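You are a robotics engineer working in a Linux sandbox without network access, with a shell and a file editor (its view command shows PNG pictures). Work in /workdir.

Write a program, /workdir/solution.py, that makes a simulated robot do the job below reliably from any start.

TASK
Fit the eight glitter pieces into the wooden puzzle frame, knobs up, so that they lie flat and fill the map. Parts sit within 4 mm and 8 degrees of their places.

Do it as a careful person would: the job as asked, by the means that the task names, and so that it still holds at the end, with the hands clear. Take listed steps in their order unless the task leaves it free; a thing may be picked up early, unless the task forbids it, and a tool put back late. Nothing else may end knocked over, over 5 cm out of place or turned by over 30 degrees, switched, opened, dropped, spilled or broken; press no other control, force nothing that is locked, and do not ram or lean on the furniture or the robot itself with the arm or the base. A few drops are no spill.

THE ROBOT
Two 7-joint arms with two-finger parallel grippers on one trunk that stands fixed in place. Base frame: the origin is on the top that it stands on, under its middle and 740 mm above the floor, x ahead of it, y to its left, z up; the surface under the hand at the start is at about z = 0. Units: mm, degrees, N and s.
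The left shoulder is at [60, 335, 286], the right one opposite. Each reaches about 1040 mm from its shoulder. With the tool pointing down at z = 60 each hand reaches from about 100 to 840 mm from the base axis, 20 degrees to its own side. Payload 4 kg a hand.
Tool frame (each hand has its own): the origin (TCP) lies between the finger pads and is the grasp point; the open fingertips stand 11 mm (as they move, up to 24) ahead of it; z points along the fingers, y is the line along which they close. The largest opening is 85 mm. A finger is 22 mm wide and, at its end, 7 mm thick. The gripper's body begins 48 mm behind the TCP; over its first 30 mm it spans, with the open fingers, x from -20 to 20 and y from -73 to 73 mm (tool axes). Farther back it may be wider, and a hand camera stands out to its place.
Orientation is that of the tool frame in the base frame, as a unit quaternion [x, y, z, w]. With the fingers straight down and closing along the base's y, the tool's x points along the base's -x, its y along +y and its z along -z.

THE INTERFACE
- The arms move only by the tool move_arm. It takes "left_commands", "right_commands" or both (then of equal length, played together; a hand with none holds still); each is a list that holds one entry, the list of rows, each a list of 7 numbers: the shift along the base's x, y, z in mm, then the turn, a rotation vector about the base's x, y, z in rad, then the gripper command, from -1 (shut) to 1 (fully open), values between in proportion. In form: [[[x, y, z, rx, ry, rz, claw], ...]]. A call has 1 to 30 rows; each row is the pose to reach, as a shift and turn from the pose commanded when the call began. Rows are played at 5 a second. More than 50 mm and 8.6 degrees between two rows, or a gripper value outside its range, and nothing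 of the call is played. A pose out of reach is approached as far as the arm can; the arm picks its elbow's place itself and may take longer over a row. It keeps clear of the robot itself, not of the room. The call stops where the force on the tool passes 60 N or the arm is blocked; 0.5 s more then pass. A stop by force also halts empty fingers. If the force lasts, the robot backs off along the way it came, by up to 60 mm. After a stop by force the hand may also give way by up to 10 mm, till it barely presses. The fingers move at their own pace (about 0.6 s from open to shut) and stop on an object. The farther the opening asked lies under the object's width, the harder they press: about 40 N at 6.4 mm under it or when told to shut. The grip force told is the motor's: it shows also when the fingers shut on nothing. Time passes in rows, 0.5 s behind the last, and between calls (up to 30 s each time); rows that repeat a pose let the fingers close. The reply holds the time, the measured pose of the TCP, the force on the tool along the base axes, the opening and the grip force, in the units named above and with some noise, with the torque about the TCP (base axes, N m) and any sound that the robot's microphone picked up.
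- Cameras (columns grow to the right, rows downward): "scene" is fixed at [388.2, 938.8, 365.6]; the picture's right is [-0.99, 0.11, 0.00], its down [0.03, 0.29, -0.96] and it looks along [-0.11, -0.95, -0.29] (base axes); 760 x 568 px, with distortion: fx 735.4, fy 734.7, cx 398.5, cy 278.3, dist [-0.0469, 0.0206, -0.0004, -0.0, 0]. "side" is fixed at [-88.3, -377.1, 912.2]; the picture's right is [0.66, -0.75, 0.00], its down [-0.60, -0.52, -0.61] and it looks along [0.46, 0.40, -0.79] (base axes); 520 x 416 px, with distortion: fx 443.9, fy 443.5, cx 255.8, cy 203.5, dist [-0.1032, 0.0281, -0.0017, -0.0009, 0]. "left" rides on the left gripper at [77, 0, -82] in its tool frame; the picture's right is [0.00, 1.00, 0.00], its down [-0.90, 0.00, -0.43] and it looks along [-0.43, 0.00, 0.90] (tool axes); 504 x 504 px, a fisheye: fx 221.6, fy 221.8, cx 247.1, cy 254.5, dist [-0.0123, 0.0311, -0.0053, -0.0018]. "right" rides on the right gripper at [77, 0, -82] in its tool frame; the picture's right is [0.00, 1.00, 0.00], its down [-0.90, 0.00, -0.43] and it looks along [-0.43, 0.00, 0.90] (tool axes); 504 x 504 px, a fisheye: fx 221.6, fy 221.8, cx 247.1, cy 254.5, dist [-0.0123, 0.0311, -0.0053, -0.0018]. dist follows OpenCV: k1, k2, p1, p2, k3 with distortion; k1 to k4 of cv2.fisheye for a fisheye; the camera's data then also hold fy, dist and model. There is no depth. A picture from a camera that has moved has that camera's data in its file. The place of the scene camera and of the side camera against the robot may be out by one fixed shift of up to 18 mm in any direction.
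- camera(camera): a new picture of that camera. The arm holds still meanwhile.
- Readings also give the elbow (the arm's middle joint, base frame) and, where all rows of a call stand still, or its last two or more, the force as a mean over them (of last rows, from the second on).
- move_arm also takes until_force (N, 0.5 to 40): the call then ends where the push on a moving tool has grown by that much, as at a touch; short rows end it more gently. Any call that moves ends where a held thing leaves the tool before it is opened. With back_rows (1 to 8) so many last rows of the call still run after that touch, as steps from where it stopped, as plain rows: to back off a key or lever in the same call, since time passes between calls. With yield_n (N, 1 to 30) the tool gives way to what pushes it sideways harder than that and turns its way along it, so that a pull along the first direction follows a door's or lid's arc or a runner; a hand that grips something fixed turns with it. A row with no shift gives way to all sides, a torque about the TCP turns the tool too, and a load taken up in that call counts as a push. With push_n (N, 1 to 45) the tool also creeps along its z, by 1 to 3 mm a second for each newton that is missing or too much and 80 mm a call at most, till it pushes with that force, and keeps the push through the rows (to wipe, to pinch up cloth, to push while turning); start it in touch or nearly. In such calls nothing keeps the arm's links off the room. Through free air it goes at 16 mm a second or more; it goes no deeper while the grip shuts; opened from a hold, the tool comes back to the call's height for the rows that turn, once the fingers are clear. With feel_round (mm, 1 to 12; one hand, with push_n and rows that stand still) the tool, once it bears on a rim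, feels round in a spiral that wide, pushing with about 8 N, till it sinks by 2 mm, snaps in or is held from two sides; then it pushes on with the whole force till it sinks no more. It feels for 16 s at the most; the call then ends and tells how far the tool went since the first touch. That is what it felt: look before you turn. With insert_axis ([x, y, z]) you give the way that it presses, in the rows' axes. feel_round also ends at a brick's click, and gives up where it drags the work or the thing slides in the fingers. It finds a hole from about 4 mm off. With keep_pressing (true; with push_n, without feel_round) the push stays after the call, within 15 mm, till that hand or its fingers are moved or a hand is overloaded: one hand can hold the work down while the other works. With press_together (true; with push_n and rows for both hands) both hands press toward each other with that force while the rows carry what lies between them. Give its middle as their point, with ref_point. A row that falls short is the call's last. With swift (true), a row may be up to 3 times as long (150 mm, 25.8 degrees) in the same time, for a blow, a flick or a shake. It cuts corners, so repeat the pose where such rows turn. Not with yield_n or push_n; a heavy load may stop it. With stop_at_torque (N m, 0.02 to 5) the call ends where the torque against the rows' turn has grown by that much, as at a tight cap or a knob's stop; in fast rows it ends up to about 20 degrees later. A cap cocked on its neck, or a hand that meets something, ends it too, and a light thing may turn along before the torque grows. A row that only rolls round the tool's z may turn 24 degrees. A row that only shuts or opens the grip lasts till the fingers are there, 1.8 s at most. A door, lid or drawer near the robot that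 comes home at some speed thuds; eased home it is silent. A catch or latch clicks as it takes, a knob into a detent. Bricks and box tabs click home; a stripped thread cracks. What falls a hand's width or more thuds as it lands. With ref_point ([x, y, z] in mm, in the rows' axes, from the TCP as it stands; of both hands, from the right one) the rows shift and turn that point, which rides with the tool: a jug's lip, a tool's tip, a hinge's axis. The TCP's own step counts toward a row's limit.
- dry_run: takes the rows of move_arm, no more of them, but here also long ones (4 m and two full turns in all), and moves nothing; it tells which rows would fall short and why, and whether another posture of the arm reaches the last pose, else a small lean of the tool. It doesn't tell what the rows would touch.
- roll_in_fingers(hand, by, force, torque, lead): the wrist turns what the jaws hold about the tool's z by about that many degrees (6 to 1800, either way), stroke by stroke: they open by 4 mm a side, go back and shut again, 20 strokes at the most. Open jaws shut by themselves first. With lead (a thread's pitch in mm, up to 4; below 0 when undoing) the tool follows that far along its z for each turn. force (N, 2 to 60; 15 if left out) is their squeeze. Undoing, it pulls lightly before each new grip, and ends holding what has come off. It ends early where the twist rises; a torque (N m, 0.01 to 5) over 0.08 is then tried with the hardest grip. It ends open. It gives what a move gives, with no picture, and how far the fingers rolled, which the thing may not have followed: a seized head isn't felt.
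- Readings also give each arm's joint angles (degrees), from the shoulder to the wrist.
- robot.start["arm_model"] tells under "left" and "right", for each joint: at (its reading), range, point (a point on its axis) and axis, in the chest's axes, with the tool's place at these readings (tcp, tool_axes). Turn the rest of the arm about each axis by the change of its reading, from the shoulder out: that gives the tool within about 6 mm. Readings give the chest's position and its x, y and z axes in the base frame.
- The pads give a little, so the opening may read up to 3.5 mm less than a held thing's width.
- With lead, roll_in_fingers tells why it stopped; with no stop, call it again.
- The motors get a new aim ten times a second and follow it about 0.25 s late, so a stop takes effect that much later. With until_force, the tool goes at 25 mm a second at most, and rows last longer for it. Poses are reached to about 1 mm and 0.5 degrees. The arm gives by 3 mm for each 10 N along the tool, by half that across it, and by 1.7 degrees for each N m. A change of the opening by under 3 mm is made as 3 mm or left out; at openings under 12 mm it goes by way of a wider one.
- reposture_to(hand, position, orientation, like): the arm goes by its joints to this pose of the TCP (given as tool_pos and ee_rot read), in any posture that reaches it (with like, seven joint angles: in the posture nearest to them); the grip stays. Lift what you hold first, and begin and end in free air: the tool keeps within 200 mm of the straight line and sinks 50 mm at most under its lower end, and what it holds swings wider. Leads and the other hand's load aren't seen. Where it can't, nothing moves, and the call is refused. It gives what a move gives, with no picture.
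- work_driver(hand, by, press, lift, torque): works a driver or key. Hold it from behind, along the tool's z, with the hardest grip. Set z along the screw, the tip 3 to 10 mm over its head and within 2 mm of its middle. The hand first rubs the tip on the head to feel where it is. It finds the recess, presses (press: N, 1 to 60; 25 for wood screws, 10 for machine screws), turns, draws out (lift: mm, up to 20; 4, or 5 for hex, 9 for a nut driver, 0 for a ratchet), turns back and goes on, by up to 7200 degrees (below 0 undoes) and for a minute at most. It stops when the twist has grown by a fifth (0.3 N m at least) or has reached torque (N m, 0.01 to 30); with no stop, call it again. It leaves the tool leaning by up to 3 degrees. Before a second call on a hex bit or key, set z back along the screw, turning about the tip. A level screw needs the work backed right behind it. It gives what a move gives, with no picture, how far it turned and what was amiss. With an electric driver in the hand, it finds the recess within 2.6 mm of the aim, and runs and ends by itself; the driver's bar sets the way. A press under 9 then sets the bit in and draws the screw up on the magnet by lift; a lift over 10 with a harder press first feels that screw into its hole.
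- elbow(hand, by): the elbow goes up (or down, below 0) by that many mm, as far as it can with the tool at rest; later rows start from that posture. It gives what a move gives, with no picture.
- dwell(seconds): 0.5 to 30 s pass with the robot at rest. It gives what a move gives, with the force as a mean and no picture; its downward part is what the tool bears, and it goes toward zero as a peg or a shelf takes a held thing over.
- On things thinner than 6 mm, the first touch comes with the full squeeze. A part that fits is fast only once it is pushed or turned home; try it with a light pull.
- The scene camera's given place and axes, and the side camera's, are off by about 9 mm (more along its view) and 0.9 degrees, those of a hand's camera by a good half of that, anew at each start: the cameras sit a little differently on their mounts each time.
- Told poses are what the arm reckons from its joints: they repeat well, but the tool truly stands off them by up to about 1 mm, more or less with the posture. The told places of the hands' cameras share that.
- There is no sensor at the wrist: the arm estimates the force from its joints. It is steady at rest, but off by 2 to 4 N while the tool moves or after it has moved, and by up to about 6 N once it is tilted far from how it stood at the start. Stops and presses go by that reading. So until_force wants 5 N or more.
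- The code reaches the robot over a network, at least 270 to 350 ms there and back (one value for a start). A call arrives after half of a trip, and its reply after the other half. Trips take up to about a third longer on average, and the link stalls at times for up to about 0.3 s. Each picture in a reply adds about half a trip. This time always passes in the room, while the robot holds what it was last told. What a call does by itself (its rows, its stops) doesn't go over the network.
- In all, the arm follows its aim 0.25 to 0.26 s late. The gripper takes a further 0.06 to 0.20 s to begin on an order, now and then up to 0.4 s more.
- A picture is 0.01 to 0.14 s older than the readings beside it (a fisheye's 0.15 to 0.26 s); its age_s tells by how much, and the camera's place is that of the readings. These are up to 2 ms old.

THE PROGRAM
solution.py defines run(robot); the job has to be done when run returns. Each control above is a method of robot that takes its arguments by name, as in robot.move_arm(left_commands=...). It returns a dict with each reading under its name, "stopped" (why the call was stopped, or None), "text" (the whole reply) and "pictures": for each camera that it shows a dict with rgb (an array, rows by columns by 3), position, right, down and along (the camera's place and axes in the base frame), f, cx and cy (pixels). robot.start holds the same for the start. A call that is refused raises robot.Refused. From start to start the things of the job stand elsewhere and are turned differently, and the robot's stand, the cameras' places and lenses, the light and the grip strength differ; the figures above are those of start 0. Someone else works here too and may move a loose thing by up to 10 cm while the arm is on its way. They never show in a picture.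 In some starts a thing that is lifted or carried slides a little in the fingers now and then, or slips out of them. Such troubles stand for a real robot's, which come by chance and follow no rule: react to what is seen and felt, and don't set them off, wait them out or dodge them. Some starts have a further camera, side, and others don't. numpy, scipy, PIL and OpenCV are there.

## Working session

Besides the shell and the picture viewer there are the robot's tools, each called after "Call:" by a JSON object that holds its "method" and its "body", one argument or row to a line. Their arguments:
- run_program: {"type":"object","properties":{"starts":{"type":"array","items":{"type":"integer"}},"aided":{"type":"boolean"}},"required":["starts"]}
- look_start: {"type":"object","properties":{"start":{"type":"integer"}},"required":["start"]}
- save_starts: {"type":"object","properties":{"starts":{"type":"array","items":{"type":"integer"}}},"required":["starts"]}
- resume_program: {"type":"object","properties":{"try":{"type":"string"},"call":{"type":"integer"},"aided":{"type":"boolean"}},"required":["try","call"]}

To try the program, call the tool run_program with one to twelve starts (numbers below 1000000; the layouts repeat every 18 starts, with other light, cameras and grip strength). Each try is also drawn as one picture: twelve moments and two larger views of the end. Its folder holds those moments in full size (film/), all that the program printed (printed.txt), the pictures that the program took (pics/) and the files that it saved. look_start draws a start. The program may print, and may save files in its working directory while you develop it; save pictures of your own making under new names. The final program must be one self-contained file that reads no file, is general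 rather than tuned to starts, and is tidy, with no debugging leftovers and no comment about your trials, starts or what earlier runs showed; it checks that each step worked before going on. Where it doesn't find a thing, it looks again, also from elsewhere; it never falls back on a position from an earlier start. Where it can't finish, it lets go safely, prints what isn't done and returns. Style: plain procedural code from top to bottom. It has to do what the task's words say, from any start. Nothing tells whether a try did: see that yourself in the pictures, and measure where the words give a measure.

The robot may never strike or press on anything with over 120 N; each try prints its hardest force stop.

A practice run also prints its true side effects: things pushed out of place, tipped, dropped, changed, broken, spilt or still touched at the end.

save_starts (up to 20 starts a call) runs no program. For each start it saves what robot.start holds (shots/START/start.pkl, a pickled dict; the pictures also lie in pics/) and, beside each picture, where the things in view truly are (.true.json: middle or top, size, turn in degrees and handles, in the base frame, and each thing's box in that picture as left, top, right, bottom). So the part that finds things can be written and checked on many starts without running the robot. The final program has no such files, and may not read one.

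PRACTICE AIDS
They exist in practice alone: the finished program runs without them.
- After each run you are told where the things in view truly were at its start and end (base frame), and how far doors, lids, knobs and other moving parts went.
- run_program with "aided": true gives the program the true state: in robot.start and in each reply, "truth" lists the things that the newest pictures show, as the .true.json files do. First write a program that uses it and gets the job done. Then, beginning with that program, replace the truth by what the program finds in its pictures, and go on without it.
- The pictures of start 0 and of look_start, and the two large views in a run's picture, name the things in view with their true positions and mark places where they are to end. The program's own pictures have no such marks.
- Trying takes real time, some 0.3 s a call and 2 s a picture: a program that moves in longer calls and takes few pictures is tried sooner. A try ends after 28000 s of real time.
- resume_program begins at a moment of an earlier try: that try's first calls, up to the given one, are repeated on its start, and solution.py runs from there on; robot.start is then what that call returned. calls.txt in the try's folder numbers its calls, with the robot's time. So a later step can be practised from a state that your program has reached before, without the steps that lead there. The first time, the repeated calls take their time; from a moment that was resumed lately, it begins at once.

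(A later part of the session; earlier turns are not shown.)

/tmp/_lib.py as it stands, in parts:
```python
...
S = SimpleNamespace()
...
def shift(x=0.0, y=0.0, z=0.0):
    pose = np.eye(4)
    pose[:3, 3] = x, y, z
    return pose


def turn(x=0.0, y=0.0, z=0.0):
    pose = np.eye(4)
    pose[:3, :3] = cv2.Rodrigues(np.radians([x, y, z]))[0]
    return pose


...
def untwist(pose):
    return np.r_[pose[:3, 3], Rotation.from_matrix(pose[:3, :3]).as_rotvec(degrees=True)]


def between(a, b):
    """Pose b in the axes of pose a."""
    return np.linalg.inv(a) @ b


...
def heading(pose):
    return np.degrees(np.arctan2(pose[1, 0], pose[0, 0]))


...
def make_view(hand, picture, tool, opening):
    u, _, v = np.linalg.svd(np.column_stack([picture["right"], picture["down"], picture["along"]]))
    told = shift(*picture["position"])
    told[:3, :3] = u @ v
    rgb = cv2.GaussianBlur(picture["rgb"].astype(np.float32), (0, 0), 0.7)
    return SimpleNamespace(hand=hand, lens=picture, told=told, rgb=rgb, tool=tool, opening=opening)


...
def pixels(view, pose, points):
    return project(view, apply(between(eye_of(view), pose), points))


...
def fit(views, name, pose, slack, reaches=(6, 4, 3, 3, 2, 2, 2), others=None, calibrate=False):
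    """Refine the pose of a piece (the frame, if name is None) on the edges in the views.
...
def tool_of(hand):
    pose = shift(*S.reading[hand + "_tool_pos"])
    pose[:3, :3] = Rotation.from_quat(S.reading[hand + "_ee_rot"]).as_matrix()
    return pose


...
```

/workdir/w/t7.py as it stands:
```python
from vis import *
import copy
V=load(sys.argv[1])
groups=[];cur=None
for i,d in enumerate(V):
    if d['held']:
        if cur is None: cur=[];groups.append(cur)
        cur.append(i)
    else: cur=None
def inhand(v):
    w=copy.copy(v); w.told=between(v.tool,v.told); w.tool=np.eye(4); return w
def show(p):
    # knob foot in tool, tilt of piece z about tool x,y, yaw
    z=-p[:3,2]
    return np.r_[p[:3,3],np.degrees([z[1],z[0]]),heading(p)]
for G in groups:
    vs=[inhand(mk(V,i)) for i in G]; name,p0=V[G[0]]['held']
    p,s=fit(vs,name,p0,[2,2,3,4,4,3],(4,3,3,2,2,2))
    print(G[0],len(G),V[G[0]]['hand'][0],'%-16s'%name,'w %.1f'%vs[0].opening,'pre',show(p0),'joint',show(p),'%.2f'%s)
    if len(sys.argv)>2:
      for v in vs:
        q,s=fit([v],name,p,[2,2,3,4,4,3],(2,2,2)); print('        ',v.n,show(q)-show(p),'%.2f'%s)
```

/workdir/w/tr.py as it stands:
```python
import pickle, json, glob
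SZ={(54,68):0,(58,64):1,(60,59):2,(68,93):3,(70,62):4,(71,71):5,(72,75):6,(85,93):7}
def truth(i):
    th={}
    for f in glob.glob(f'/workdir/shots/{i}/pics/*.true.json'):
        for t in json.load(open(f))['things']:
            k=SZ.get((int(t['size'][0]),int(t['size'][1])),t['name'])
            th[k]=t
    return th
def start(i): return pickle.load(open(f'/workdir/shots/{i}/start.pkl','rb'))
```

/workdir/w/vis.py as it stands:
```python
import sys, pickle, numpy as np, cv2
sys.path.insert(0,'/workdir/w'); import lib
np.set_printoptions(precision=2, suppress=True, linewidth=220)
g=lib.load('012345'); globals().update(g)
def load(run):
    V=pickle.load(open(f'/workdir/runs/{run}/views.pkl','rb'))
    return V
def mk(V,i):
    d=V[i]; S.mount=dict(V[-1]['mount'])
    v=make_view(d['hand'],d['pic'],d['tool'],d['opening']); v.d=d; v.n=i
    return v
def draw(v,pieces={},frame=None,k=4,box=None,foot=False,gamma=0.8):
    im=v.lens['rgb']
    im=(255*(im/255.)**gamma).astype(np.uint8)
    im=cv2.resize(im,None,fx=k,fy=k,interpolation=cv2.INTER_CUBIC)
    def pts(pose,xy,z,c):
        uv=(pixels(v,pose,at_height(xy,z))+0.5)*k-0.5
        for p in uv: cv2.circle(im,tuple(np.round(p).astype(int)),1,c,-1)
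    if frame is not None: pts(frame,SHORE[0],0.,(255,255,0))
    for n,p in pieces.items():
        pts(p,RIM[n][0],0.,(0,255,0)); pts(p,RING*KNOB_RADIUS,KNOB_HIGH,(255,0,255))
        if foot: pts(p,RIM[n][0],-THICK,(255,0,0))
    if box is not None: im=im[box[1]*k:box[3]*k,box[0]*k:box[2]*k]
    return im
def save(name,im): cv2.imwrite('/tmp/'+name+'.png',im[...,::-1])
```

```bash
cd /workdir/w; cat > t10.py <<'E'
from vis import *
V=load('007_start11')
for h in ('left','right'):
  rows=[]
  for i,d in enumerate(V):
    if d['hand']!=h: continue
    v=mk(V,i); r=untwist(between(v.tool,v.told))
    rows.append((i,d['by'][:10],r,v.tool))
  m=np.median([r[2] for r in rows],axis=0); print(h,m)
  for i,by,r,t in rows[:42]:
    print('%3d %-10s'%(i,by),(r-m),' base',t[:3,:3]@(r-m)[:3],t[:3,3].round(),round(heading(t)))
E
python3 t10.py; python3 -c "
import json,glob
for f in sorted(glob.glob('/workdir/runs/007_start11/pics/*.json'))[:8]: print(f); print(open(f).read()[:600])" | tail -12
```

```text
left [ 76.92   0.39 -81.78 -19.99 -19.99  88.34]
  0 overview/r [ 0.64 -0.36 -0.06 -0.01  0.04 -0.02]  base [-0.52 -0.51  0.05] [400. 230. 300.] -165
  1 look_from_ [ 0.84  0.01 -0.36  0.03 -0.18 -0.07]  base [-0.84  0.01  0.36] [395.  27. 140.] 180
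  2 look_from_ [ 0.12  0.42  0.12  0.15 -0.    0.02]  base [-0.37 -0.25 -0.07] [339.  71. 150.] -75
  3 look_from_ [-0.43  0.12  0.    0.09 -0.07 -0.05]  base [-0.39  0.22 -0.  ] [318.  60. 110.] -45
  4 look_from_ [-0.77 -0.75  0.28  0.02  0.05  0.05]  base [-1.08  0.24 -0.07] [311.   5. 150.] 30
  5 look_from_ [-0.2  -1.51 -0.26 -0.04  0.13 -0.01]  base [-1.51  0.2   0.27] [338. -16. 140.] 75
 28 pick_up/ha [ 0.93 -0.11  0.04 -0.05 -0.01  0.05]  base [-0.83 -0.43  0.02] [ 256. -190.  114.] -159
 29 pick_up/ha [ 0.31 -0.09  0.18  0.02  0.09 -0.01]  base [-0.26 -0.2  -0.18] [ 248. -190.   68.] -159
 30 measure_he [ 0.95 -0.21  0.54 -0.07  0.1   0.04]  base [-0.82 -0.55 -0.52] [ 249. -191.  100.] -159
 31 look_while [ 0.2   0.36 -0.16  0.02 -0.03 -0.09]  base [-0.36 -0.19  0.16] [382.  22. 100.] -90
 32 look_while [ 0.29  0.59  0.08  0.01 -0.03  0.06]  base [-0.59 -0.29 -0.08] [380.  22.  68.] -90
 33 put_in/han [ 0.04  0.38  0.26 -0.    0.04 -0.05]  base [-0.37 -0.04 -0.26] [380.  22.  58.] -90
 34 look_from_ [-0.06  0.52  0.33 -0.15 -0.06  0.16]  base [-0.52 -0.08 -0.33] [332. 122. 105.] -75
 35 look_from_ [-0.24 -0.19 -0.62  0.13  0.06 -0.09]  base [0.19 0.24 0.62] [345.  23. 104.] -90
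 36 pick_up/ha [-0.33 -1.04  0.41 -0.03  0.08  0.05]  base [-1.09  0.05 -0.4 ] [458. 414. 107.] 70
 37 pick_up/ha [-0.53 -1.03 -0.38  0.07  0.12  0.09]  base [-1.15 -0.17  0.37] [457. 414.  67.] 71
 38 measure_he [-0.25 -1.16  0.39 -0.09  0.11 -0.01]  base [-1.18  0.16 -0.39] [458. 415.  99.] 71
 39 look_while [-0.85 -0.08 -0.61 -0.   -0.06  0.49]  base [-0.83 -0.23  0.6 ] [301.  17. 100.] 22
 40 look_while [-0.85 -0.4  -0.12  0.02 -0.08 -0.03]  base [-0.94  0.06  0.08] [304.  16.  70.] 21
 41 put_in/han [-0.45 -0.58 -0.   -0.06  0.03  0.05]  base [-0.63  0.38  0.  ] [304.  16.  67.] 21
 42 look_while [-0.73 -0.85 -0.09  0.    0.03 -0.05]  base [-0.99  0.54  0.08] [303.  15.  69.] 21
 43 put_in/han [-0.95 -0.38  0.07  0.11  0.08  0.07]  base [-1.02  0.02 -0.09] [303.  14.  58.] 21
 44 look_from_ [-0.98 -0.89 -0.    0.12  0.07  0.07]  base [-1.29  0.28  0.  ] [305.  56. 105.] 30
 45 look_from_ [-0.52 -1.1   0.13 -0.07  0.11 -0.01]  base [-0.79  0.93 -0.13] [302. -34. 105.] 15
 46 pick_up/ha [-0.09  0.04  0.32 -0.03  0.04 -0.07]  base [-0.05  0.08 -0.32] [380.  22. 124.] -89
 47 pick_up/ha [-0.09  0.57 -0.13 -0.01  0.06  0.03]  base [-0.57  0.09  0.12] [380.  21.  79.] -90
 48 measure_he [-0.03  0.37  0.21 -0.   -0.11  0.01]  base [-0.38  0.03 -0.2 ] [380.  22.  99.] -90
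 49 look_while [-0.29  0.65 -0.04  0.07  0.    0.  ]  base [-0.65  0.27  0.07] [381.  21.  99.] -89
 50 look_while [0.03 0.54 0.35 0.07 0.03 0.02]  base [-0.55 -0.03 -0.33] [381.  20.  68.] -89
 51 put_in/han [-0.03  0.68 -0.1   0.08  0.06  0.07]  base [-0.68  0.01  0.12] [381.  21.  57.] -89
 52 look_from_ [ 0.35  0.28  0.08 -0.08 -0.12  0.01]  base [-0.18 -0.41 -0.08] [331. 122. 104.] -75
 53 look_from_ [-0.37  0.04 -0.54  0.21  0.07 -0.15]  base [-0.04  0.37  0.54] [345.  22. 105.] -90
198 pick_up/ha [-0.29  0.28  0.2  -0.01 -0.05 -0.03]  base [-0.37  0.16 -0.2 ] [ 316. -304.  102.] -67
199 pick_up/ha [-0.26  0.24 -0.46  0.15 -0.01 -0.05]  base [-0.32  0.15  0.46] [ 313. -302.   66.] -67
200 measure_he [-0.35  0.41  0.05  0.07 -0.06 -0.03]  base [-0.51  0.16 -0.06] [ 314. -302.   99.] -66
201 look_while [ 0.66 -0.03  0.37 -0.04 -0.01 -0.05]  base [-0.48 -0.47 -0.35] [387. 123.  99.] -138
202 look_while [ 0.53  0.08 -0.31  0.01  0.05 -0.04]  base [-0.44 -0.29  0.32] [384. 124.  68.] -138
203 put_in/han [ 0.32 -0.25  0.14 -0.04 -0.01  0.01]  base [-0.08 -0.4  -0.13] [384. 124.  65.] -138
204 look_while [ 0.57  0.37  0.15 -0.04 -0.03  0.02]  base [-0.68 -0.1  -0.13] [385. 124.  67.] -138
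205 put_in/han [ 0.56 -0.2   0.43 -0.06 -0.05 -0.05]  base [-0.3  -0.53 -0.41] [385. 124.  66.] -138
206 look_while [ 0.58 -0.11 -0.05 -0.1  -0.04 -0.04]  base [-0.35 -0.47  0.06] [385. 124.  66.] -138
207 put_in/han [ 0.87  0.25  0.16 -0.01 -0.06  0.01]  base [-0.82 -0.4  -0.12] [385. 124.  65.] -138
right [ 77.45   0.27 -80.62 -19.98 -19.96  88.33]
  6 overview/r [-1.53 -0.2   0.12 -0.04 -0.06  0.08]  base [ 1.42 -0.59 -0.12] [ 400. -230.  300.] 165
  7 look_from_ [-1.69 -1.24 -0.83 -0.2   0.15 -0.08]  base [ 1.69 -1.23  0.83] [390.  29. 139.] 180
  8 look_from_ [-0.8   0.15 -0.13 -0.06 -0.03 -0.12]  base [ 0.15 -0.81 -0.13] [345. -17. 150.] 90
  9 look_from_ [-0.1   0.24  0.12  0.09 -0.   -0.03]  base [ 0.1  -0.24 -0.12] [313.  -4. 110.] 45
 10 look_from_ [ 0.42 -0.18  0.13 -0.09 -0.07 -0.05]  base [ 0.4   0.08 -0.23] [301.  40. 150.] -15
 11 look_from_ [-0.11 -0.88 -0.1  -0.03 -0.    0.02]  base [0.82 0.34 0.1 ] [333.  72. 140.] -75
 12 pick_up/ha [-0.36 -0.68  0.23  0.05 -0.08 -0.01]  base [ 0.41  0.67 -0.17] [182. 288. 105.] -58
 13 pick_up/ha [-0.5  -0.83  0.31  0.06 -0.05  0.05]  base [ 0.46  0.87 -0.26] [182. 289.  62.] -58
 14 measure_he [-0.12 -0.7   0.41  0.13 -0.08 -0.02]  base [ 0.56  0.47 -0.37] [184. 289.  97.] -58
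 15 look_while [ 0.    0.64 -0.12  0.06  0.    0.  ]  base [ 0.49 -0.4   0.12] [365. -59. 100.] 51
 16 look_while [-0.07  0.44  0.03 -0.08  0.06  0.02]  base [ 0.3  -0.34 -0.02] [363. -58.  65.] 51
 17 put_in/han [-0.32  0.56 -0.    0.01 -0.06  0.01]  base [ 0.23 -0.61  0.01] [365. -58.  56.] 50
 18 look_from_ [-0.45  0.93  0.28  0.12 -0.03  0.05]  base [ 0.58 -0.85 -0.28] [325.  39. 106.] 60
 19 look_from_ [-0.18  0.65  0.38 -0.04 -0.18  0.47]  base [ 0.33 -0.59 -0.38] [317. -55. 105.] 45
 20 pick_up/ha [-0.87  0.37 -0.04 -0.09  0.06  0.03]  base [ 0.76 -0.55  0.09] [ 413. -366.  110.] 121
 21 pick_up/ha [-1.05  0.23 -0.43 -0.12  0.03 -0.03]  base [ 0.73 -0.78  0.44] [ 415. -370.   66.] 121
 22 measure_he [-1.18  0.44  0.5   0.02  0.03 -0.05]  base [ 0.99 -0.8  -0.48] [ 414. -371.   99.] 121
 23 look_while [ 0.23 -0.27  0.02  0.06 -0.03  0.09]  base [ 0.31  0.18 -0.02] [317. -35.  98.] -20
 24 look_while [ 0.39 -0.22 -0.47  0.12 -0.07 -0.02]  base [0.44 0.05 0.47] [316. -35.  66.] -21
 25 put_in/han [ 0.42 -0.13  0.11  0.09 -0.08  0.04]  base [ 0.44 -0.02 -0.11] [316. -35.  56.] -20
 26 look_from_ [ 0.18 -0.03 -0.44  0.1  -0.04  0.  ]  base [0.19 0.03 0.44] [303.  77. 105.] 0
 27 look_from_ [-0.02 -0.9   0.06 -0.06  0.15 -0.01]  base [-0.01  0.9  -0.06] [304. -24. 105.] 0
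 54 pick_up/ha [-0.93  0.38  0.08 -0.05 -0.03 -0.  ]  base [ 0.71 -0.71 -0.09] [306. 326. 106.] 113
 55 pick_up/ha [-1.16 -0.04  0.16  0.05 -0.02 -0.09]  base [ 0.39 -1.08 -0.22] [311. 326.  66.] 112
 56 measure_he [-1.19  0.49 -0.34  0.05 -0.11 -0.  ]  base [ 0.91 -0.93  0.28] [309. 326.  98.] 112
 57 look_while [-0.06 -0.5  -0.29 -0.02  0.12  0.06]  base [-0.09  0.49  0.29] [363.  72. 102.] 1
 58 look_while [ 0.18 -0.27 -0.55  0.03  0.04  0.01]  base [0.13 0.26 0.57] [367.  72.  69.] 1
 59 put_in/han [ 0.26 -0.19  0.44  0.02 -0.05  0.01]  base [ 0.28  0.2  -0.42] [367.  72.  56.] 1
 60 look_from_ [ 0.65 -0.15  0.22 -0.02  0.02 -0.03]  base [ 0.65  0.14 -0.22] [303.  78. 106.] 0
 61 look_from_ [ 0.15 -0.2   0.12 -0.09  0.09  0.03]  base [ 0.15  0.2  -0.12] [303. -22. 105.] 0
 62 pick_up/ha [-0.69 -1.27  0.17 -0.06 -0.06  0.02]  base [ 1.37  0.45 -0.17] [ 522. -189.  111.] -101
 63 pick_up/ha [-0.03 -0.73  0.48 -0.02 -0.12 -0.04]  base [ 0.73 -0.12 -0.48] [ 526. -187.   67.] -101
 64 pick_up/ha [-0.51 -1.16 -0.07 -0.08 -0.03 -0.07]  base [1.23 0.28 0.06] [ 507. -101.  106.] -101
 65 pick_up/ha [-0.56 -1.07 -0.72  0.09 -0.05 -0.08]  base [1.16 0.36 0.71] [ 507. -101.   66.] -101
 66 measure_he [-0.42 -1.11  0.04 -0.05 -0.18  0.01]  base [ 1.17  0.21 -0.05] [ 507. -100.   99.] -101
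 67 look_while [-1.14 -0.57 -0.05 -0.08  0.02 -0.03]  base [ 1.14 -0.57  0.05] [319.  71.  99.] 180
 68 look_while [-1.29 -0.32 -0.39 -0.07  0.06  0.01]  base [ 1.3  -0.33  0.35] [320.  70.  66.] 180
 69 put_in/han [-1.12 -0.42 -0.03 -0.12  0.03  0.01]  base [ 1.12 -0.42  0.01] [319.  70.  65.] 180
 70 look_while [-1.71 -0.26 -0.14 -0.12 -0.02  0.07]  base [ 1.72 -0.25  0.11] [320.  69.  66.] -180
 71 put_in/han [-1.21 -0.38 -0.04 -0.11 -0.   -0.01]  base [ 1.21 -0.37  0.04] [319.  70.  65.] -180
 72 look_while [-1.69 -0.42 -0.45 -0.12 -0.04 -0.03]  base [ 1.69 -0.43  0.44] [319.  69.  66.] -180
 73 put_in/han [-1.4  -0.65 -0.19 -0.03 -0.   -0.  ]  base [ 1.41 -0.65  0.17] [319.  71.  65.] -180
/workdir/runs/007_start11/pics/000_scene.json
{"position": [32.9, 875.3, 398.0], "right": [-0.8944, -0.4473, 0.0], "down": [-0.1406, 0.2811, -0.9493], "along": [0.4247, -0.849, -0.3143], "f": 748.6, "cx": 398.5, "cy": 278.3, "fy": 747.9, "dist": [-0.0469, 0.0206, -0.0004, -0.0, 0], "model": "radial", "age_s": 0.108}
/workdir/runs/007_start11/pics/000_side.json
{"position": [-87.8, 998.9, 1486.1], "right": [-0.9019, -0.4319, 0.0], "down": [-0.3455, 0.7214, -0.6002], "along": [0.2592, -0.5413, -0.7999], "f": 508.7, "cx": 255.8, "cy": 203.5, "fy": 508.3, "dist": [-0.1032, 0.0281, -0.0017, -0.0009, 0], "model": "radial", "age_s": 0.125}
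/workdir/runs/007_start11/pics/004_left.json
{"position": [324.9, 209.4, 382.0], "right": [-0.2591, 0.9658, 0.0043], "down": [0.8722, 0.2322, 0.4306], "along": [0.4149, 0.1153, -0.9026], "f": 221.6, "cx": 247.1, "cy": 254.5, "fy": 221.8, "dist": [-0.0123, 0.0311, -0.0053, -0.0018], "model": "fisheye", "age_s": 0.252}
/workdir/runs/007_start11/pics/007_left.json
{"position": [317.2, 27.6, 222.1], "right": [-0.0012, 1.0, -0.0026], "down": [0.9028, 0.0021, 0.4302], "along": [0.4302, -0.0019, -0.9028], "f": 221.6, "cx": 247.1, "cy": 254.5, "fy": 221.8, "dist": [-0.0123, 0.0311, -0.0053, -0.0018], "model": "fisheye", "age_s": 0.237}
/workdir/runs/007_start11/pics/010_left.json
{"position": [350.5, 24.5, 251.4], "right": [-0.9663, -0.2571, 0.0022], "down": [-0.2548, 0.9585, 0.1284], "along": [-0.0351, 0.1235, -0.9917], "f": 221.6, "cx": 247.1, "cy": 254.5, "fy": 221.8, "dist": [-0.0123, 0.0311, -0.0053, -0.0018], "model": "fisheye", "age_s": 0.239}
/workdir/runs/007_start11/pics/013_left.json
{"position": [372.2, 5.1, 191.6], "right": [-0.7066, -0.7076, -0.0006], "down": [-0.6378, 0.6366, 0.4336], "along": [-0.3064, 0.3067, -0.9011], "f": 221.6, "cx": 247.1, "cy": 254.5, "fy": 221.8, "dist": [-0.0123, 0.0311, -0.0053, -0.0018], "model": "fisheye", "age_s": 0.247}
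```

```bash
cd /workdir/w; cat > t11.py <<'E'
from vis import *
import tr
for i in range(18):
    st=tr.start(i); S.reading=st; out=[]
    for h in ('left','right'):
        v=make_view(h,st['pictures'][h],tool_of(h),85); out.append(untwist(between(v.tool,v.told)))
    print(i,out[0],out[1],st['pictures']['left']['f'])
V=load('007_start11')
for h in ('left','right'):
    A=[];b=[]
    for i,d in enumerate(V):
        if d['hand']==h:
            v=mk(V,i); A.append(np.hstack([v.tool[:3,:3],np.eye(3)])); b.append(v.told[:3,3]-v.tool[:3,3])
    A=np.vstack(A);b=np.concatenate(b); x=np.linalg.lstsq(A,b,rcond=None)[0]; print(h,x,(A@x-b).reshape(-1,3).std(0))
E
python3 t11.py
```

```text
0 [ 76.54   0.8  -81.85 -19.97 -19.87  88.39] [ 77.44  -0.7  -80.46 -19.96 -19.91  88.44] 221.6
1 [ 76.1    0.1  -81.7  -20.   -20.04  88.38] [ 78.     0.16 -80.5  -20.01 -20.02  88.48] 221.6
2 [ 77.8    0.7  -81.7  -19.91 -19.95  88.32] [ 76.14  -0.7  -80.25 -19.91 -19.94  88.39] 221.6
3 [ 77.86  -0.61 -81.74 -20.04 -19.96  88.31] [ 76.24   0.3  -80.55 -20.   -20.    88.34] 221.6
4 [ 76.3    0.3  -81.7  -20.   -20.03  88.46] [ 77.68  -0.18 -80.61 -19.93 -19.93  88.42] 221.6
5 [ 76.7    0.65 -81.9  -20.05 -20.03  88.4 ] [ 77.34  -0.64 -80.96 -19.98 -20.05  88.44] 221.6
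6 [ 77.     0.4  -81.7  -20.16 -20.04  88.35] [ 77.    -0.9  -81.   -20.11 -19.97  88.36] 221.6
7 [ 76.16   0.25 -81.75 -19.92 -20.05  88.31] [ 77.56   0.11 -80.95 -19.96 -20.05  88.41] 221.6
8 [ 77.64   0.   -81.66 -19.99 -20.04  88.38] [ 76.4   -0.74 -80.6  -19.98 -20.07  88.37] 221.6
9 [ 76.9    0.8  -82.   -20.   -19.9   88.36] [ 76.8   -1.01 -80.4  -20.03 -19.91  88.38] 221.6
10 [ 75.9   -0.11 -81.9  -20.06 -19.91  88.28] [ 77.9    0.4  -80.4  -20.1  -19.91  88.28] 221.6
11 [ 77.84   0.   -81.56 -20.   -19.97  88.33] [ 75.94  -0.39 -80.65 -20.05 -19.95  88.26] 221.6
12 [ 75.98  -0.87 -81.1  -19.96 -19.9   88.53] [ 77.1    0.9  -80.7  -20.   -19.99  88.44] 221.6
13 [ 76.5   -0.7  -81.7  -19.95 -19.92  88.29] [ 77.04   0.7  -80.75 -19.91 -19.91  88.36] 221.6
14 [ 76.    -0.35 -81.5  -19.95 -20.07  88.51] [ 77.34   0.6  -80.75 -19.88 -19.97  88.44] 221.6
15 [ 76.8    1.05 -81.8  -19.97 -19.99  88.37] [ 77.14  -0.59 -80.56 -19.94 -20.02  88.35] 221.6
16 [ 76.8    0.95 -81.5  -19.98 -20.04  88.41] [ 77.1   -1.2  -80.4  -20.01 -20.01  88.36] 221.6
17 [ 76.84  -0.61 -81.75 -20.1  -19.89  88.42] [ 76.54   0.84 -80.86 -20.09 -19.92  88.45] 221.6
left [ 76.88   0.   -81.03  -0.72  -0.06   0.77] [0.22 0.23 0.26]
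right [ 76.9   -0.03 -81.32   0.76  -0.12  -0.65] [0.21 0.23 0.26]
```

```bash
cd /workdir/w; cat >> vis.py <<'E'
M0=shift(76.9,0,-81.6)@turn(-20.0,-19.98,88.35)
_mk=mk
def mk(V,i):
    v=_mk(V,i); v.read=v.tool; v.tool=v.told@np.linalg.inv(M0); return v
E
python3 t7.py 007_start11 v | head -120
```

```text
14 4 r north-east       w 13.0 pre [  0.19   1.27  28.6   -0.09   0.17 139.71] joint [  0.25   0.3   26.08  -0.5    1.12 140.3 ] 0.94
         14 [-0.03 -0.13  0.01  0.31 -1.44  0.08] 0.94
         15 [ 0.35  0.13 -0.27 -0.77  0.94  0.15] 0.96
         16 [ 0.17  0.1  -0.38 -0.13  0.2   0.05] 0.99
         17 [ 0.11  0.07 -0.31 -0.07 -0.25 -0.11] 0.93
22 4 r south-east       w 13.0 pre [ 0.54 -0.05 26.32 -0.2   0.05 69.94] joint [ 1.09 -0.14 25.32  0.64  0.48 70.04] 0.87
         22 [-0.1  -0.34  0.42 -0.01  0.62 -0.3 ] 0.92
         23 [-0.09  0.19  0.26  0.93  0.13 -0.53] 0.94
         24 [-0.06  0.1   0.06  0.48  0.06 -0.27] 0.92
         25 [-0.2   0.07  0.03 -0.45  0.57  0.23] 0.86
30 4 l lakes            w 13.3 pre [ 0.17 -0.03 27.05  0.02  0.23 -0.05] joint [-0.44  0.14 27.28  0.09  0.11 -0.11] 0.89
         30 [-0.84  0.13  1.4  -0.5  -1.27 -0.06] 0.91
         31 [ 0.17 -0.03 -0.26  0.47  0.05 -0.14] 0.94
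         32 [ 0.08 -0.04 -0.11  0.22 -0.01 -0.16] 0.99
         33 [ 0.08  0.02 -0.14 -0.31  0.19  0.19] 0.92
38 6 l gulf             w 13.0 pre [ -0.61   0.46  26.82   0.22  -0.   110.35] joint [ -1.68  -0.38  28.35  -1.72  -2.36 111.16] 0.82
         38 [ 0.01  0.86  0.99  0.16  1.19 -0.49] 0.78
         39 [-0.22  0.08  0.74 -0.38  0.72  0.19] 0.73
         40 [ 0.03 -0.11  0.17 -0.54  0.18  0.21] 0.84
         41 [-0.13 -0.18  0.17 -0.23  0.03  0.25] 0.90
         42 [-0.2  -0.15  0.29 -0.14 -0.09  0.15] 0.87
         43 [ 0.64 -0.01 -0.72  1.6   1.61 -1.14] 0.79
48 4 l lakes            w 13.3 pre [ 0.65  0.06 26.62 -0.55  0.29 -0.12] joint [ 1.24 -0.02 25.62 -1.62  1.62 -0.09] 0.84
         48 [ 0.08  0.01 -0.13 -0.09  0.04 -0.01] 0.91
         49 [ 0.1   0.   -0.13 -0.07  0.02 -0.04] 0.93
         50 [ 0.04 -0.01 -0.05  0.14  0.04 -0.01] 0.84
         51 [-0.5  -0.02  0.55 -0.12 -0.04  0.34] 0.78
56 4 r northern plains  w 13.3 pre [ 0.16  0.18 27.85  0.04  0.01 90.  ] joint [-0.08 -0.2  26.72  0.04 -3.71 89.48] 0.83
         56 [-0.29  0.08  1.39 -0.63  1.54  0.09] 0.79
         57 [-0.26  0.07  0.4   0.42 -0.47 -0.18] 0.85
         58 [ 0.36  0.07 -0.55 -0.37  0.6   0.25] 0.86
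         59 [ 0.13 -0.   -0.27 -1.04  0.31  0.34] 0.92
66 10 r southern plains  w 13.3 pre [ -0.16   0.41  26.97  -0.38  -0.04 -89.81] joint [  0.06  -0.06  26.22  -0.96  -0.65 -89.64] 0.92
         66 [-0.53 -0.16  0.76  0.31  0.16 -0.24] 0.94
         67 [-0.48 -0.21  0.41  0.93 -2.03 -0.47] 0.96
         68 [-0.1   0.07  0.2   0.02  0.12  0.01] 0.94
         69 [ 0.04  0.03 -0.14 -0.07 -0.08 -0.  ] 0.94
         70 [-0.08  0.02  0.17  0.03  0.36  0.03] 0.93
         71 [-0.09  0.    0.02 -0.4  -0.12  0.12] 0.93
         72 [-0.   -0.03 -0.05 -0.19  0.35  0.17] 0.95
         73 [ 0.1  -0.01 -0.1   0.28  0.15 -0.13] 0.94
         74 [-0.01 -0.01 -0.02 -0.26  0.35  0.13] 0.95
         75 [-0.19  0.05  0.04  0.07  0.14 -0.1 ] 0.93
80 4 r south-east       w 13.0 pre [   0.46   -0.48   28.07   -0.06   -0.14 -110.24] joint [   2.49    0.07   25.54   -0.66    2.3  -110.31] 0.86
         80 [ 0.3   0.08 -0.66  0.18 -0.41 -0.21] 0.94
         81 [ 0.17  0.02 -0.33 -0.23 -0.39 -0.01] 0.94
         82 [ 0.19  0.04 -0.25 -0.12  0.07 -0.08] 0.94
         83 [-0.45 -0.46  0.53 -1.01 -1.14  1.14] 0.84
88 12 r gulf             w 13.0 pre [  0.48  -0.11  26.2   -0.12   0.42 110.08] joint [ -0.68  -1.64  26.99  -1.43  -3.48 111.34] 0.70
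         88 [ 0.6  -0.13 -1.39 -1.94 -0.85  0.71] 0.64
         89 [ 0.68 -0.39 -0.62 -0.19  2.69  0.11] 0.59
         90 [-0.17 -0.08  0.19 -0.62 -0.36  0.35] 0.77
         91 [-0.05 -0.01  0.17 -0.13  0.18  0.16] 0.78
         92 [-0.14 -0.04  0.22  0.37  0.14 -0.27] 0.84
         93 [-0.21  0.08  0.3   0.15 -0.08 -0.06] 0.80
         94 [ 0.72 -0.34 -0.73  1.08 -0.81 -0.21] 0.80
         95 [-0.05  0.02  0.15  0.04 -0.46  0.02] 0.83
         96 [-0.07 -0.04  0.18  0.43  0.42 -0.32] 0.79
         97 [-0.25  0.03  0.37  0.27 -0.7  -0.28] 0.80
         98 [-0.26  0.03  0.26 -0.22 -0.04 -0.13] 0.74
         99 [-0.65  0.31  0.74 -0.91  3.79 -0.64] 0.86
104 4 r gulf             w 13.3 pre [  0.6   -0.18  27.41  -0.27   0.1  110.07] joint [ -1.22  -0.33  28.02  -1.18  -1.23 109.7 ] 0.62
         104 [-0.59  0.38  0.97 -0.79  2.04 -0.33] 0.70
         105 [-0.25  0.56  0.6  -0.67  1.98 -0.83] 0.74
         106 [ 0.3  -0.08 -0.47  0.03 -0.64  0.17] 0.74
         107 [-0.87 -0.37  1.21 -0.93 -0.68  0.94] 0.79
112 4 r gulf             w 13.3 pre [ -0.38   0.57  27.07  -0.3   -0.   109.68] joint [ -2.78   0.03  29.41  -4.44  -3.74 111.38] 0.72
         112 [-1.3  -0.31  1.45  2.21 -0.3  -0.6 ] 0.81
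         113 [-0.17 -0.    0.15 -0.4  -0.03  0.12] 0.85
         114 [ 0.66  0.09 -0.8  -1.58  0.56  0.33] 0.80
         115 [-0.55  0.79  0.26  1.64  1.04 -1.85] 0.82
120 12 r gulf             w 13.3 pre [ -0.21   0.66  27.61   0.52   0.06 109.94] joint [ -1.53  -0.54  28.81  -1.08  -1.76 110.49] 0.61
         120 [-0.76 -0.13  0.78 -0.06  0.31  0.16] 0.67
         121 [-0.03 -0.88 -0.54  1.01  1.23  0.09] 0.68
         122 [ 0.3  -0.1  -0.45 -0.7  -0.39  0.67] 0.78
         123 [-0.22  0.02  0.01 -0.3  -0.46  0.33] 0.72
         124 [ 0.32 -0.02 -0.55 -0.35 -0.7   0.31] 0.77
         125 [ 0.37  0.19 -0.43 -0.22  0.68 -0.06] 0.75
         126 [ 0.29  0.04 -0.41 -0.12 -0.14  0.19] 0.74
         127 [-0.21  0.03 -0.02  0.88 -1.21 -0.53] 0.72
         128 [ 1.21 -0.16 -1.58 -0.24  0.49  0.25] 0.69
         129 [ 0.22 -0.02 -0.58  1.34 -0.97 -1.  ] 0.74
         130 [ 0.58 -0.02 -0.82  0.12  0.48 -0.23] 0.75
         131 [-0.1  -0.29 -0.02 -0.    4.36 -0.06] 0.80
136 6 r gulf             w 13.3 pre [ -0.15   0.02  27.21   0.52  -0.2  110.01] joint [ -1.76  -0.74  28.67  -0.52  -3.47 109.66] 0.68
         136 [ 0.6  -0.31 -0.79 -0.57  0.87  0.5 ] 0.62
         137 [ 0.61 -0.39 -0.95 -0.66  0.73  0.55] 0.65
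         138 [-0.32  0.05  0.65 -0.68 -0.96  0.44] 0.68
         139 [ 0.12  0.49 -0.19  0.21  1.02 -0.65] 0.79
         140 [ 0.1   0.12  0.02  0.34 -0.38 -0.18] 0.67
         141 [-0.55 -0.49  0.41 -0.36  0.01  0.66] 0.91
146 15 r gulf             w 13.0 pre [ -0.36   0.47  26.89  -0.12   0.23 109.66] joint [ -0.8   -1.39  26.51  -1.45  -3.12 110.53] 0.57
         146 [-0.66  0.02  0.96  0.7  -0.43 -0.44] 0.74
         147 [ 0.14 -0.37 -0.06  0.64  1.34 -0.59] 0.68
         148 [-0.24  0.47  0.82 -0.05 -0.9  -0.35] 0.78
         149 [-0.58  0.52  1.05  1.69 -0.33 -1.16] 0.74
         150 [-0.58  0.54  1.06  1.51  0.01 -1.22] 0.65
         151 [-0.45 -0.12  0.05 -2.23  0.17  0.31] 0.75
         152 [ 0.02 -0.49 -0.17 -1.53  0.48  0.43] 0.73
         153 [-0.12 -0.43 -0.05 -1.27  0.48  0.68] 0.75
         154 [-0.17 -0.41  0.08 -1.34  0.44  0.71] 0.74
         155 [-0.14 -0.28  0.06 -1.    0.29  1.19] 0.74
         156 [-0.18 -0.32  0.24 -0.75  0.24  1.2 ] 0.77
         157 [ 0.75 -0.4  -0.84 -1.65  2.28  1.74] 0.72
         158 [ 0.8  -0.38 -1.44 -2.33  1.49  1.82] 0.66
         159 [ 0.5  -0.2  -1.65 -0.79 -0.76  1.31] 0.66
         160 [-2.08  0.94  2.35  2.34  2.12  0.63] 0.77
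163 15 r gulf             w 13.0 pre [ -0.21  -0.    26.89   0.02  -0.14 110.07] joint [  1.11  -0.35  22.74  -2.01  -3.68 109.34] 0.69
         163 [-1.7   1.07  3.18 -0.09  3.48 -0.79] 0.76
         164 [ 0.85 -0.48 -2.54 -1.95  0.3   0.75] 0.62
         165 [-0.21  0.1   1.08  1.77  0.6   0.25] 0.79
         166 [ 0.05  0.01  0.25  0.75  0.27 -0.38] 0.71
         167 [-0.15 -0.03  0.51  1.67 -0.37 -0.75] 0.66
         168 [-0.01 -0.1   0.32  1.19 -0.61 -0.22] 0.73
         169 [-0.02 -0.13  0.29  1.27 -0.82 -0.21] 0.74
         170 [-0.02  0.09  0.03 -0.01 -0.09 -0.16] 0.80
         171 [-0.13  0.07  0.16  0.1  -0.61 -0.17] 0.85
         172 [-0.11 -0.03  0.38  0.6  -0.18  0.09] 0.78
         173 [-0.05  0.06  0.13 -0.28  0.06  0.01] 0.85
         174 [-0.09 -0.03  0.11 -0.05 -0.31  0.24] 0.79Exception ignored on flushing sys.stdout:
BrokenPipeError: [Errno 32] Broken pipe
```

```bash
cd /workdir/w; cat > t12.py <<'E'
from vis import *
V=load(sys.argv[1])
idx=list(map(int,sys.argv[3:])); n=sys.argv[2]
vs=[mk(V,i) for i in idx]
p=V[idx[-1]]['loose'][n]
p,s=fit(vs,n,p,[3,3,4,5,5,4],(4,3,2,2,2)); print(untwist(p),s)
ims=[]
for v in vs:
    c=pixels(v,p,np.zeros((1,3)))[0].round().astype(int)
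    ims.append(draw(v,{n:p},k=5,box=(c[0]-90,c[1]-100,c[0]+90,c[1]+60),foot=True))
save('a',np.hstack(ims))
E
python3 t12.py 007_start11 gulf 36 37; cat bap.py | head -150; cat asm.py export.py
```

```text
[458.25 415.26  16.99   1.57  -0.15 -39.47] 0.9234190718798613
from ba import *; from p0 import *
XF=pickle.load(open('baf.pkl','rb'))
LOG={0:'006_start0',11:'006_start11',14:'006_start14',9:'004_start9'}
V=[]
for i in LOG:
    for l in pickle.load(open(f'/workdir/runs/{LOG[i]}/log.pkl','rb')):
        k=SZ.get((int(l['tag']['size'][0]),int(l['tag']['size'][1])))
        if k is None or l['tag']['tilt']>0 or (i,k) in ((9,0),(9,4)): continue
        p=l['pic']; V.append(dict(s=i,k=k,h=l['h'],p=p,T=camT(p)@T_(XF['M',i,l['h']]),img=cv2.GaussianBlur(p['rgb'].astype(np.float32),(0,0),.7),mask=gripmask(p['rgb']),tag=l['tag']))
X={}; SIG={}
def add(k,v,s):
    if k not in X: X[k]=np.array(v,float); SIG[k]=(np.array(v,float),np.broadcast_to(np.array(s,float),X[k].shape))
add('geo',[8,18,6.2],[2,2,1]); IW={}
for k in range(8):
    P=ccw(P0[k]); add(('S',k),P.ravel(),1.); add(('K',k),K0[k],3); IW[k]=samples(P,1.5,1.)
for n,v in enumerate(V):
    t=v['tag']; F=XF['F',v['s'],v['h']]; dz=F[2]-(29 if v['s'] else 27.6)
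    add(('P',v['s'],v['k']),[t['centre'][0],t['centre'][1],16+dz,0,0,t['yaw']],[2,2,2,.1,.1,1]); add(('V',n),[0]*6,[.2,.2,.2,.03,.03,.03]); add(('B',v['s'],v['h']),[0,0,0,0],.3)
an=np.linspace(0,2*np.pi,24,endpoint=False); CI=np.c_[np.cos(an),np.sin(an)]
def model(n,X,kind):
    v=V[n]; P=X['S',v['k']].reshape(-1,2); d,kh,kr=X['geo']; I,W=IW[v['k']]
    F=X['P',v['s'],v['k']]; TF=T_([*F[:3],F[3],F[4],0])@T_([0,0,0,0,0,F[5]])
    T=np.linalg.inv(v['T']@T_(X['V',n]))@TF
    xy,nr=pts(P,I,W)
    Q=np.vstack([np.c_[xy,0*I],np.c_[xy,0*I-d],np.c_[X['K',v['k']]+kr*CI,np.full(24,kh)]]); N=np.vstack([nr,nr,CI])
    if kind is not None: return fish(v['p'],ap(T,Q[kind]),XF['di'])
    return T,Q,N
def measure(n,reach):
    v=V[n]; T,Q,N=model(n,X,None); c=np.linalg.inv(T)[:3,3]; m=len(IW[v['k']][0]); P=X['S',v['k']].reshape(-1,2)
    uv=fish(v['p'],ap(T,Q),XF['di']); t=fish(v['p'],ap(T,Q+np.c_[-N[:,1],N[:,0],0*N[:,0]]*.1),XF['di'])-uv
    nn=np.c_[-t[:,1],t[:,0]]/np.linalg.norm(t,axis=1)[:,None]
    face=((c[:2]-Q[:,:2])*N).sum(1)
    wall=np.abs(((uv[m:2*m]-uv[:m])*nn[:m]).sum(1))
    up=Q[m:2*m,:2]+(c[:2]-Q[m:2*m,:2])*(X['geo'][0]/(c[2]+X['geo'][0]))
    use=np.r_[(face[:m]<0)|(wall>3.5),(face[:m]>0)&(wall>3.5)&(inside(P,up)<-.5),face[2*m:]<0]
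    for z in np.arange(0,20,3.):
        use[:2*m]&=np.linalg.norm(Q[:2*m,:2]+(c[:2]-Q[:2*m,:2])*((z-Q[:2*m,2])/(c[2]-Q[:2*m,2]))[:,None]-X['K',v['k']],axis=1)>8.5
    cls=np.r_[np.where(face[:m]<0,0,1),np.full(m,2),np.full(24,3)]
    iu=np.clip(uv.round().astype(int),0,503); use&=~v['mask'][iu[:,1],iu[:,0]]
    k=np.nonzero(use)[0]; s,pr=profile(v['img'],uv[k],nn[k],reach)
    g=np.gradient(pr,axis=1)*4; gm=g.mean(2); g=np.sqrt(gm**2+4*((g-gm[...,None])**2).sum(2))
    o,st,ok=peak(s,g); ok&=st>4
    k=k[ok]; return k,uv[k]+o[ok,None]*nn[k],nn[k],cls[k]
def solve(reach,scale,free):
    keys=[k for k in X if free(k)]; off=dict(zip(keys,np.cumsum([0]+[len(X[k]) for k in keys]))); NP=sum(len(X[k]) for k in keys)
    H=np.zeros((NP,NP)); g=np.zeros(NP); R=[];C=[]
    for n,v in enumerate(V):
        k,q,nn,cls=measure(n,reach); B=('B',v['s'],v['h'])
        f=lambda X:((model(n,X,k)-q)*nn).sum(1)+X[B][cls]*(cls>0)
        r=f(X); w=1/(1+(r/scale)**2)**2/.5**2/2*np.array([1,.3,.1,1])[cls]; cols=[];J=[]
        for key in (('S',v['k']),('K',v['k']),'geo',('P',v['s'],v['k']),('V',n),B):
            if key not in off: continue
            for j in range(len(X[key])):
                Y=dict(X); Y[key]=X[key].copy(); Y[key][j]+=.01; J.append((f(Y)-r)/.01); cols.append(off[key]+j)
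        J=np.array(J).T; H[np.ix_(cols,cols)]+=J.T@(J*w[:,None]); g[cols]+=J.T@(w*r); R.append(r); C.append(cls)
    for k in keys:
        m,s=SIG[k]; i=off[k]+np.arange(len(m)); H[i,i]+=1/s**2; g[i]+=(X[k]-m)/s**2
    d=-np.linalg.solve(H,g)
    for k in keys: X[k]=X[k]+d[off[k]:off[k]+len(X[k])]
    R=np.concatenate(R); C=np.concatenate(C); print(reach,len(R),'mad',np.array([np.median(abs(R[C==c]))*1.48 for c in range(4)]),np.bincount(C),'geo',X['geo'])
if __name__=='__main__':
    for re,sc in ((6,5),(5,3),(4,2),(4,2)): solve(re,sc,lambda k:k[0] in 'PK')
    for re,sc in ((4,2),(3,1.5),(3,1.5),(2.5,1),(2.5,1),(2,.7),(2,.7),(2,.6),(2,.6)): solve(re,sc,lambda k:True)
    for k in X:
        if k[0] in 'BK': print(k,X[k])
    for k in range(8): P=X['S',k].reshape(-1,2); print(k,np.ptp(P,axis=0),(P.max(0)+P.min(0))/2,[np.round(X[q][2]-SIG[q][0][2],1) for q in X if q[0]=='P' and q[2]==k])
    pickle.dump(X,open('bap.pkl','wb'))
from ba import *
from scipy.optimize import least_squares
XF=pickle.load(open('baf.pkl','rb')); XP=pickle.load(open('bap.pkl','rb'))
CAV=XF['cav'].reshape(-1,2); PS=[XP['S',k].reshape(-1,2) for k in range(8)]
def sd(P,X):
    A=P[None];B=np.roll(P,-1,0)[None];D=B-A; t=np.clip(((X[:,None]-A)*D).sum(2)/(D*D).sum(2),0,1)
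    d=np.linalg.norm(A+t[...,None]*D-X[:,None],axis=2).min(1)
    ins=(((A[...,1]>X[:,None,1])!=(B[...,1]>X[:,None,1]))&(X[:,None,0]<A[...,0]+(X[:,None,1]-A[...,1])*D[...,0]/(D[...,1]+1e-12))).sum(1)%2
    return np.where(ins,-d,d)
t0=np.array([(-93,-19),(-38,26),(-92,36),(10,-37),(14,30),(-39,-28),(70,-36),(78,35)],float)
t0=np.array([(-94,-19),(-38,27),(-92,35),(12,-36),(13,30),(-41,-30),(70,-36),(78,34)],float)
SM=[pts(P,*samples(P,2,1.))[0] for P in PS]
def mv(P,v): a=np.radians(v[2]); return P@np.array([[np.cos(a),np.sin(a)],[-np.sin(a),np.cos(a)]])+v[:2]
def gaps(x):
    v=x[:24].reshape(8,3); Q=[mv(P,u) for P,u in zip(PS,v)]; out=[];w=[]
    for k in range(8):
        S=mv(SM[k],v[k]); D=np.array([sd(Q[j],S) if j!=k else -sd(CAV,S) for j in range(8)]); out.append(D.min(0)); w.append(D.argmin(0)==k)
    return out,w,Q
def f(x):
    o,w,Q=gaps(x); return np.concatenate(o)-np.where(np.concatenate(w),x[24],x[25])
x=np.r_[np.c_[t0,np.zeros(8)].ravel(),1,1]
for sc in (3,.3): x=least_squares(f,x,loss='soft_l1',f_scale=sc,max_nfev=40,diff_step=None).x
print(x[:24].reshape(8,3),x[24:],np.median(abs(f(x))))
o,w,Q=gaps(x)
im=np.full((1080,1560,3),255,np.uint8); tp=lambda P:np.round(np.c_[(P[:,0]+130)*6,(90-P[:,1])*6]*16).astype(np.int32)
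cv2.polylines(im,[tp(CAV)],True,(0,0,0),1,cv2.LINE_AA,4)
for k in range(8):
    cv2.polylines(im,[tp(Q[k])],True,(0,0,255) if k%2 else (255,0,0),1,cv2.LINE_AA,4); c=tp(mv(XP['K',k][None],x[3*k:3*k+3]))[0]//16; cv2.circle(im,tuple(c),39,(0,160,0)); cv2.putText(im,str(k),tuple(c),0,.8,(0,0,0))
    print(k,np.percentile(o[k][w[k]],[5,50,95]) if w[k].any() else '',np.percentile(o[k][~w[k]],[5,50,95]))
cv2.imwrite('a.png',im); pickle.dump(x,open('asm.pkl','wb'))
import pickle, numpy as np, textwrap
ORDER=[7,6,4,3,1,5,2,0]
NAMES={7:'north-east',6:'south-east',4:'lakes',3:'gulf',1:'northern plains',5:'southern plains',2:'north-west',0:'south-west'}
def fmt(P,ind,nd=2):
    s=', '.join('(%s,_%s)'%(round(float(x),nd),round(float(y),nd)) for x,y in P)
    return '\n'.join(textwrap.wrap(s,112,initial_indent=ind,subsequent_indent=ind)).replace('_',' ')
def write(CAV,PS,HOME):
    o='# The puzzle, in the axes of the map (x east, y north). Outlines run anticlockwise.\n'
    o+='RECESS = np.array([\n'+fmt(CAV,'    ')+'])\n'
    o+='# Each piece: the place of its knob in the finished map, and its outline about that knob.\nPIECES = {\n'
    for k in ORDER: o+='    "%s": ((%.2f, %.2f), [\n'%(NAMES[k],*HOME[k])+fmt(PS[k],'        ')+']),\n'
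    o+='}\n'
    open('/workdir/w/src/1_model.py','w').write(o)
if __name__=='__main__':
    XF=pickle.load(open('baf.pkl','rb')); XP=pickle.load(open('bap.pkl','rb')); x=pickle.load(open('asm.pkl','rb'))
    def mv(P,v): a=np.radians(v[2]); return P@np.array([[np.cos(a),np.sin(a)],[-np.sin(a),np.cos(a)]])+v[:2]
    H={k:mv(XP['K',k],x[3*k:3*k+3]) for k in range(8)}
    PS={k:mv(XP['S',k].reshape(-1,2),x[3*k:3*k+3])-H[k] for k in range(8)}
    P=PS[3]+H[3]; i=np.argmin(np.linalg.norm(P-[42,-61],axis=1)); P=np.vstack([P[:i],[[38.4,-61.0],[42.0,-59.8]],P[i+1:]]); PS[3]=P-H[3]
    write(XF['cav'].reshape(-1,2),PS,H)
```

View /tmp/a.png

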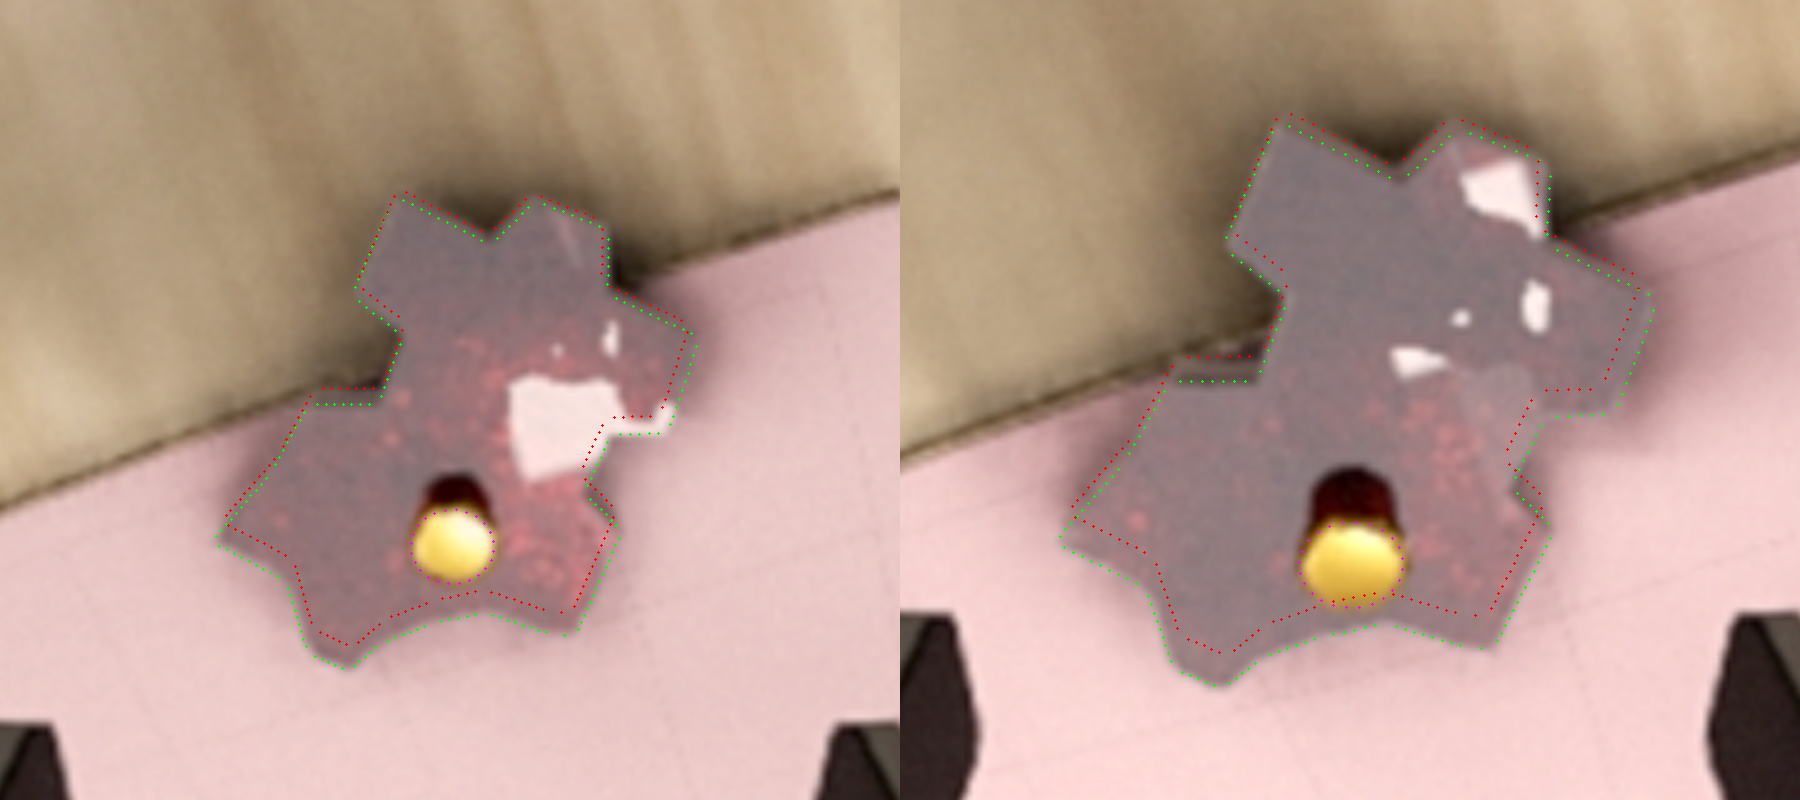

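```bash
cd /workdir/w; cat > t13.py <<'E'
from vis import *
V=load(sys.argv[1])
i=int(sys.argv[2]); v=mk(V,i); F=V[i]['frame']
S.frame=F
F,s=fit([v],None,F,[2,2,1.5,.7,.7,1],(5,4,3,2,2),{n:F@p for n,p in V[i]['inside'].items()}); print(s)
c=pixels(v,F,np.zeros((1,3)))[0].round().astype(int)
box=(max(0,c[0]-170),max(0,c[1]-140),c[0]+170,c[1]+140)
save('a',draw(v,k=5,box=box))
E
python3 t13.py 007_start11 197
```

```text
0.9923664122137404
```

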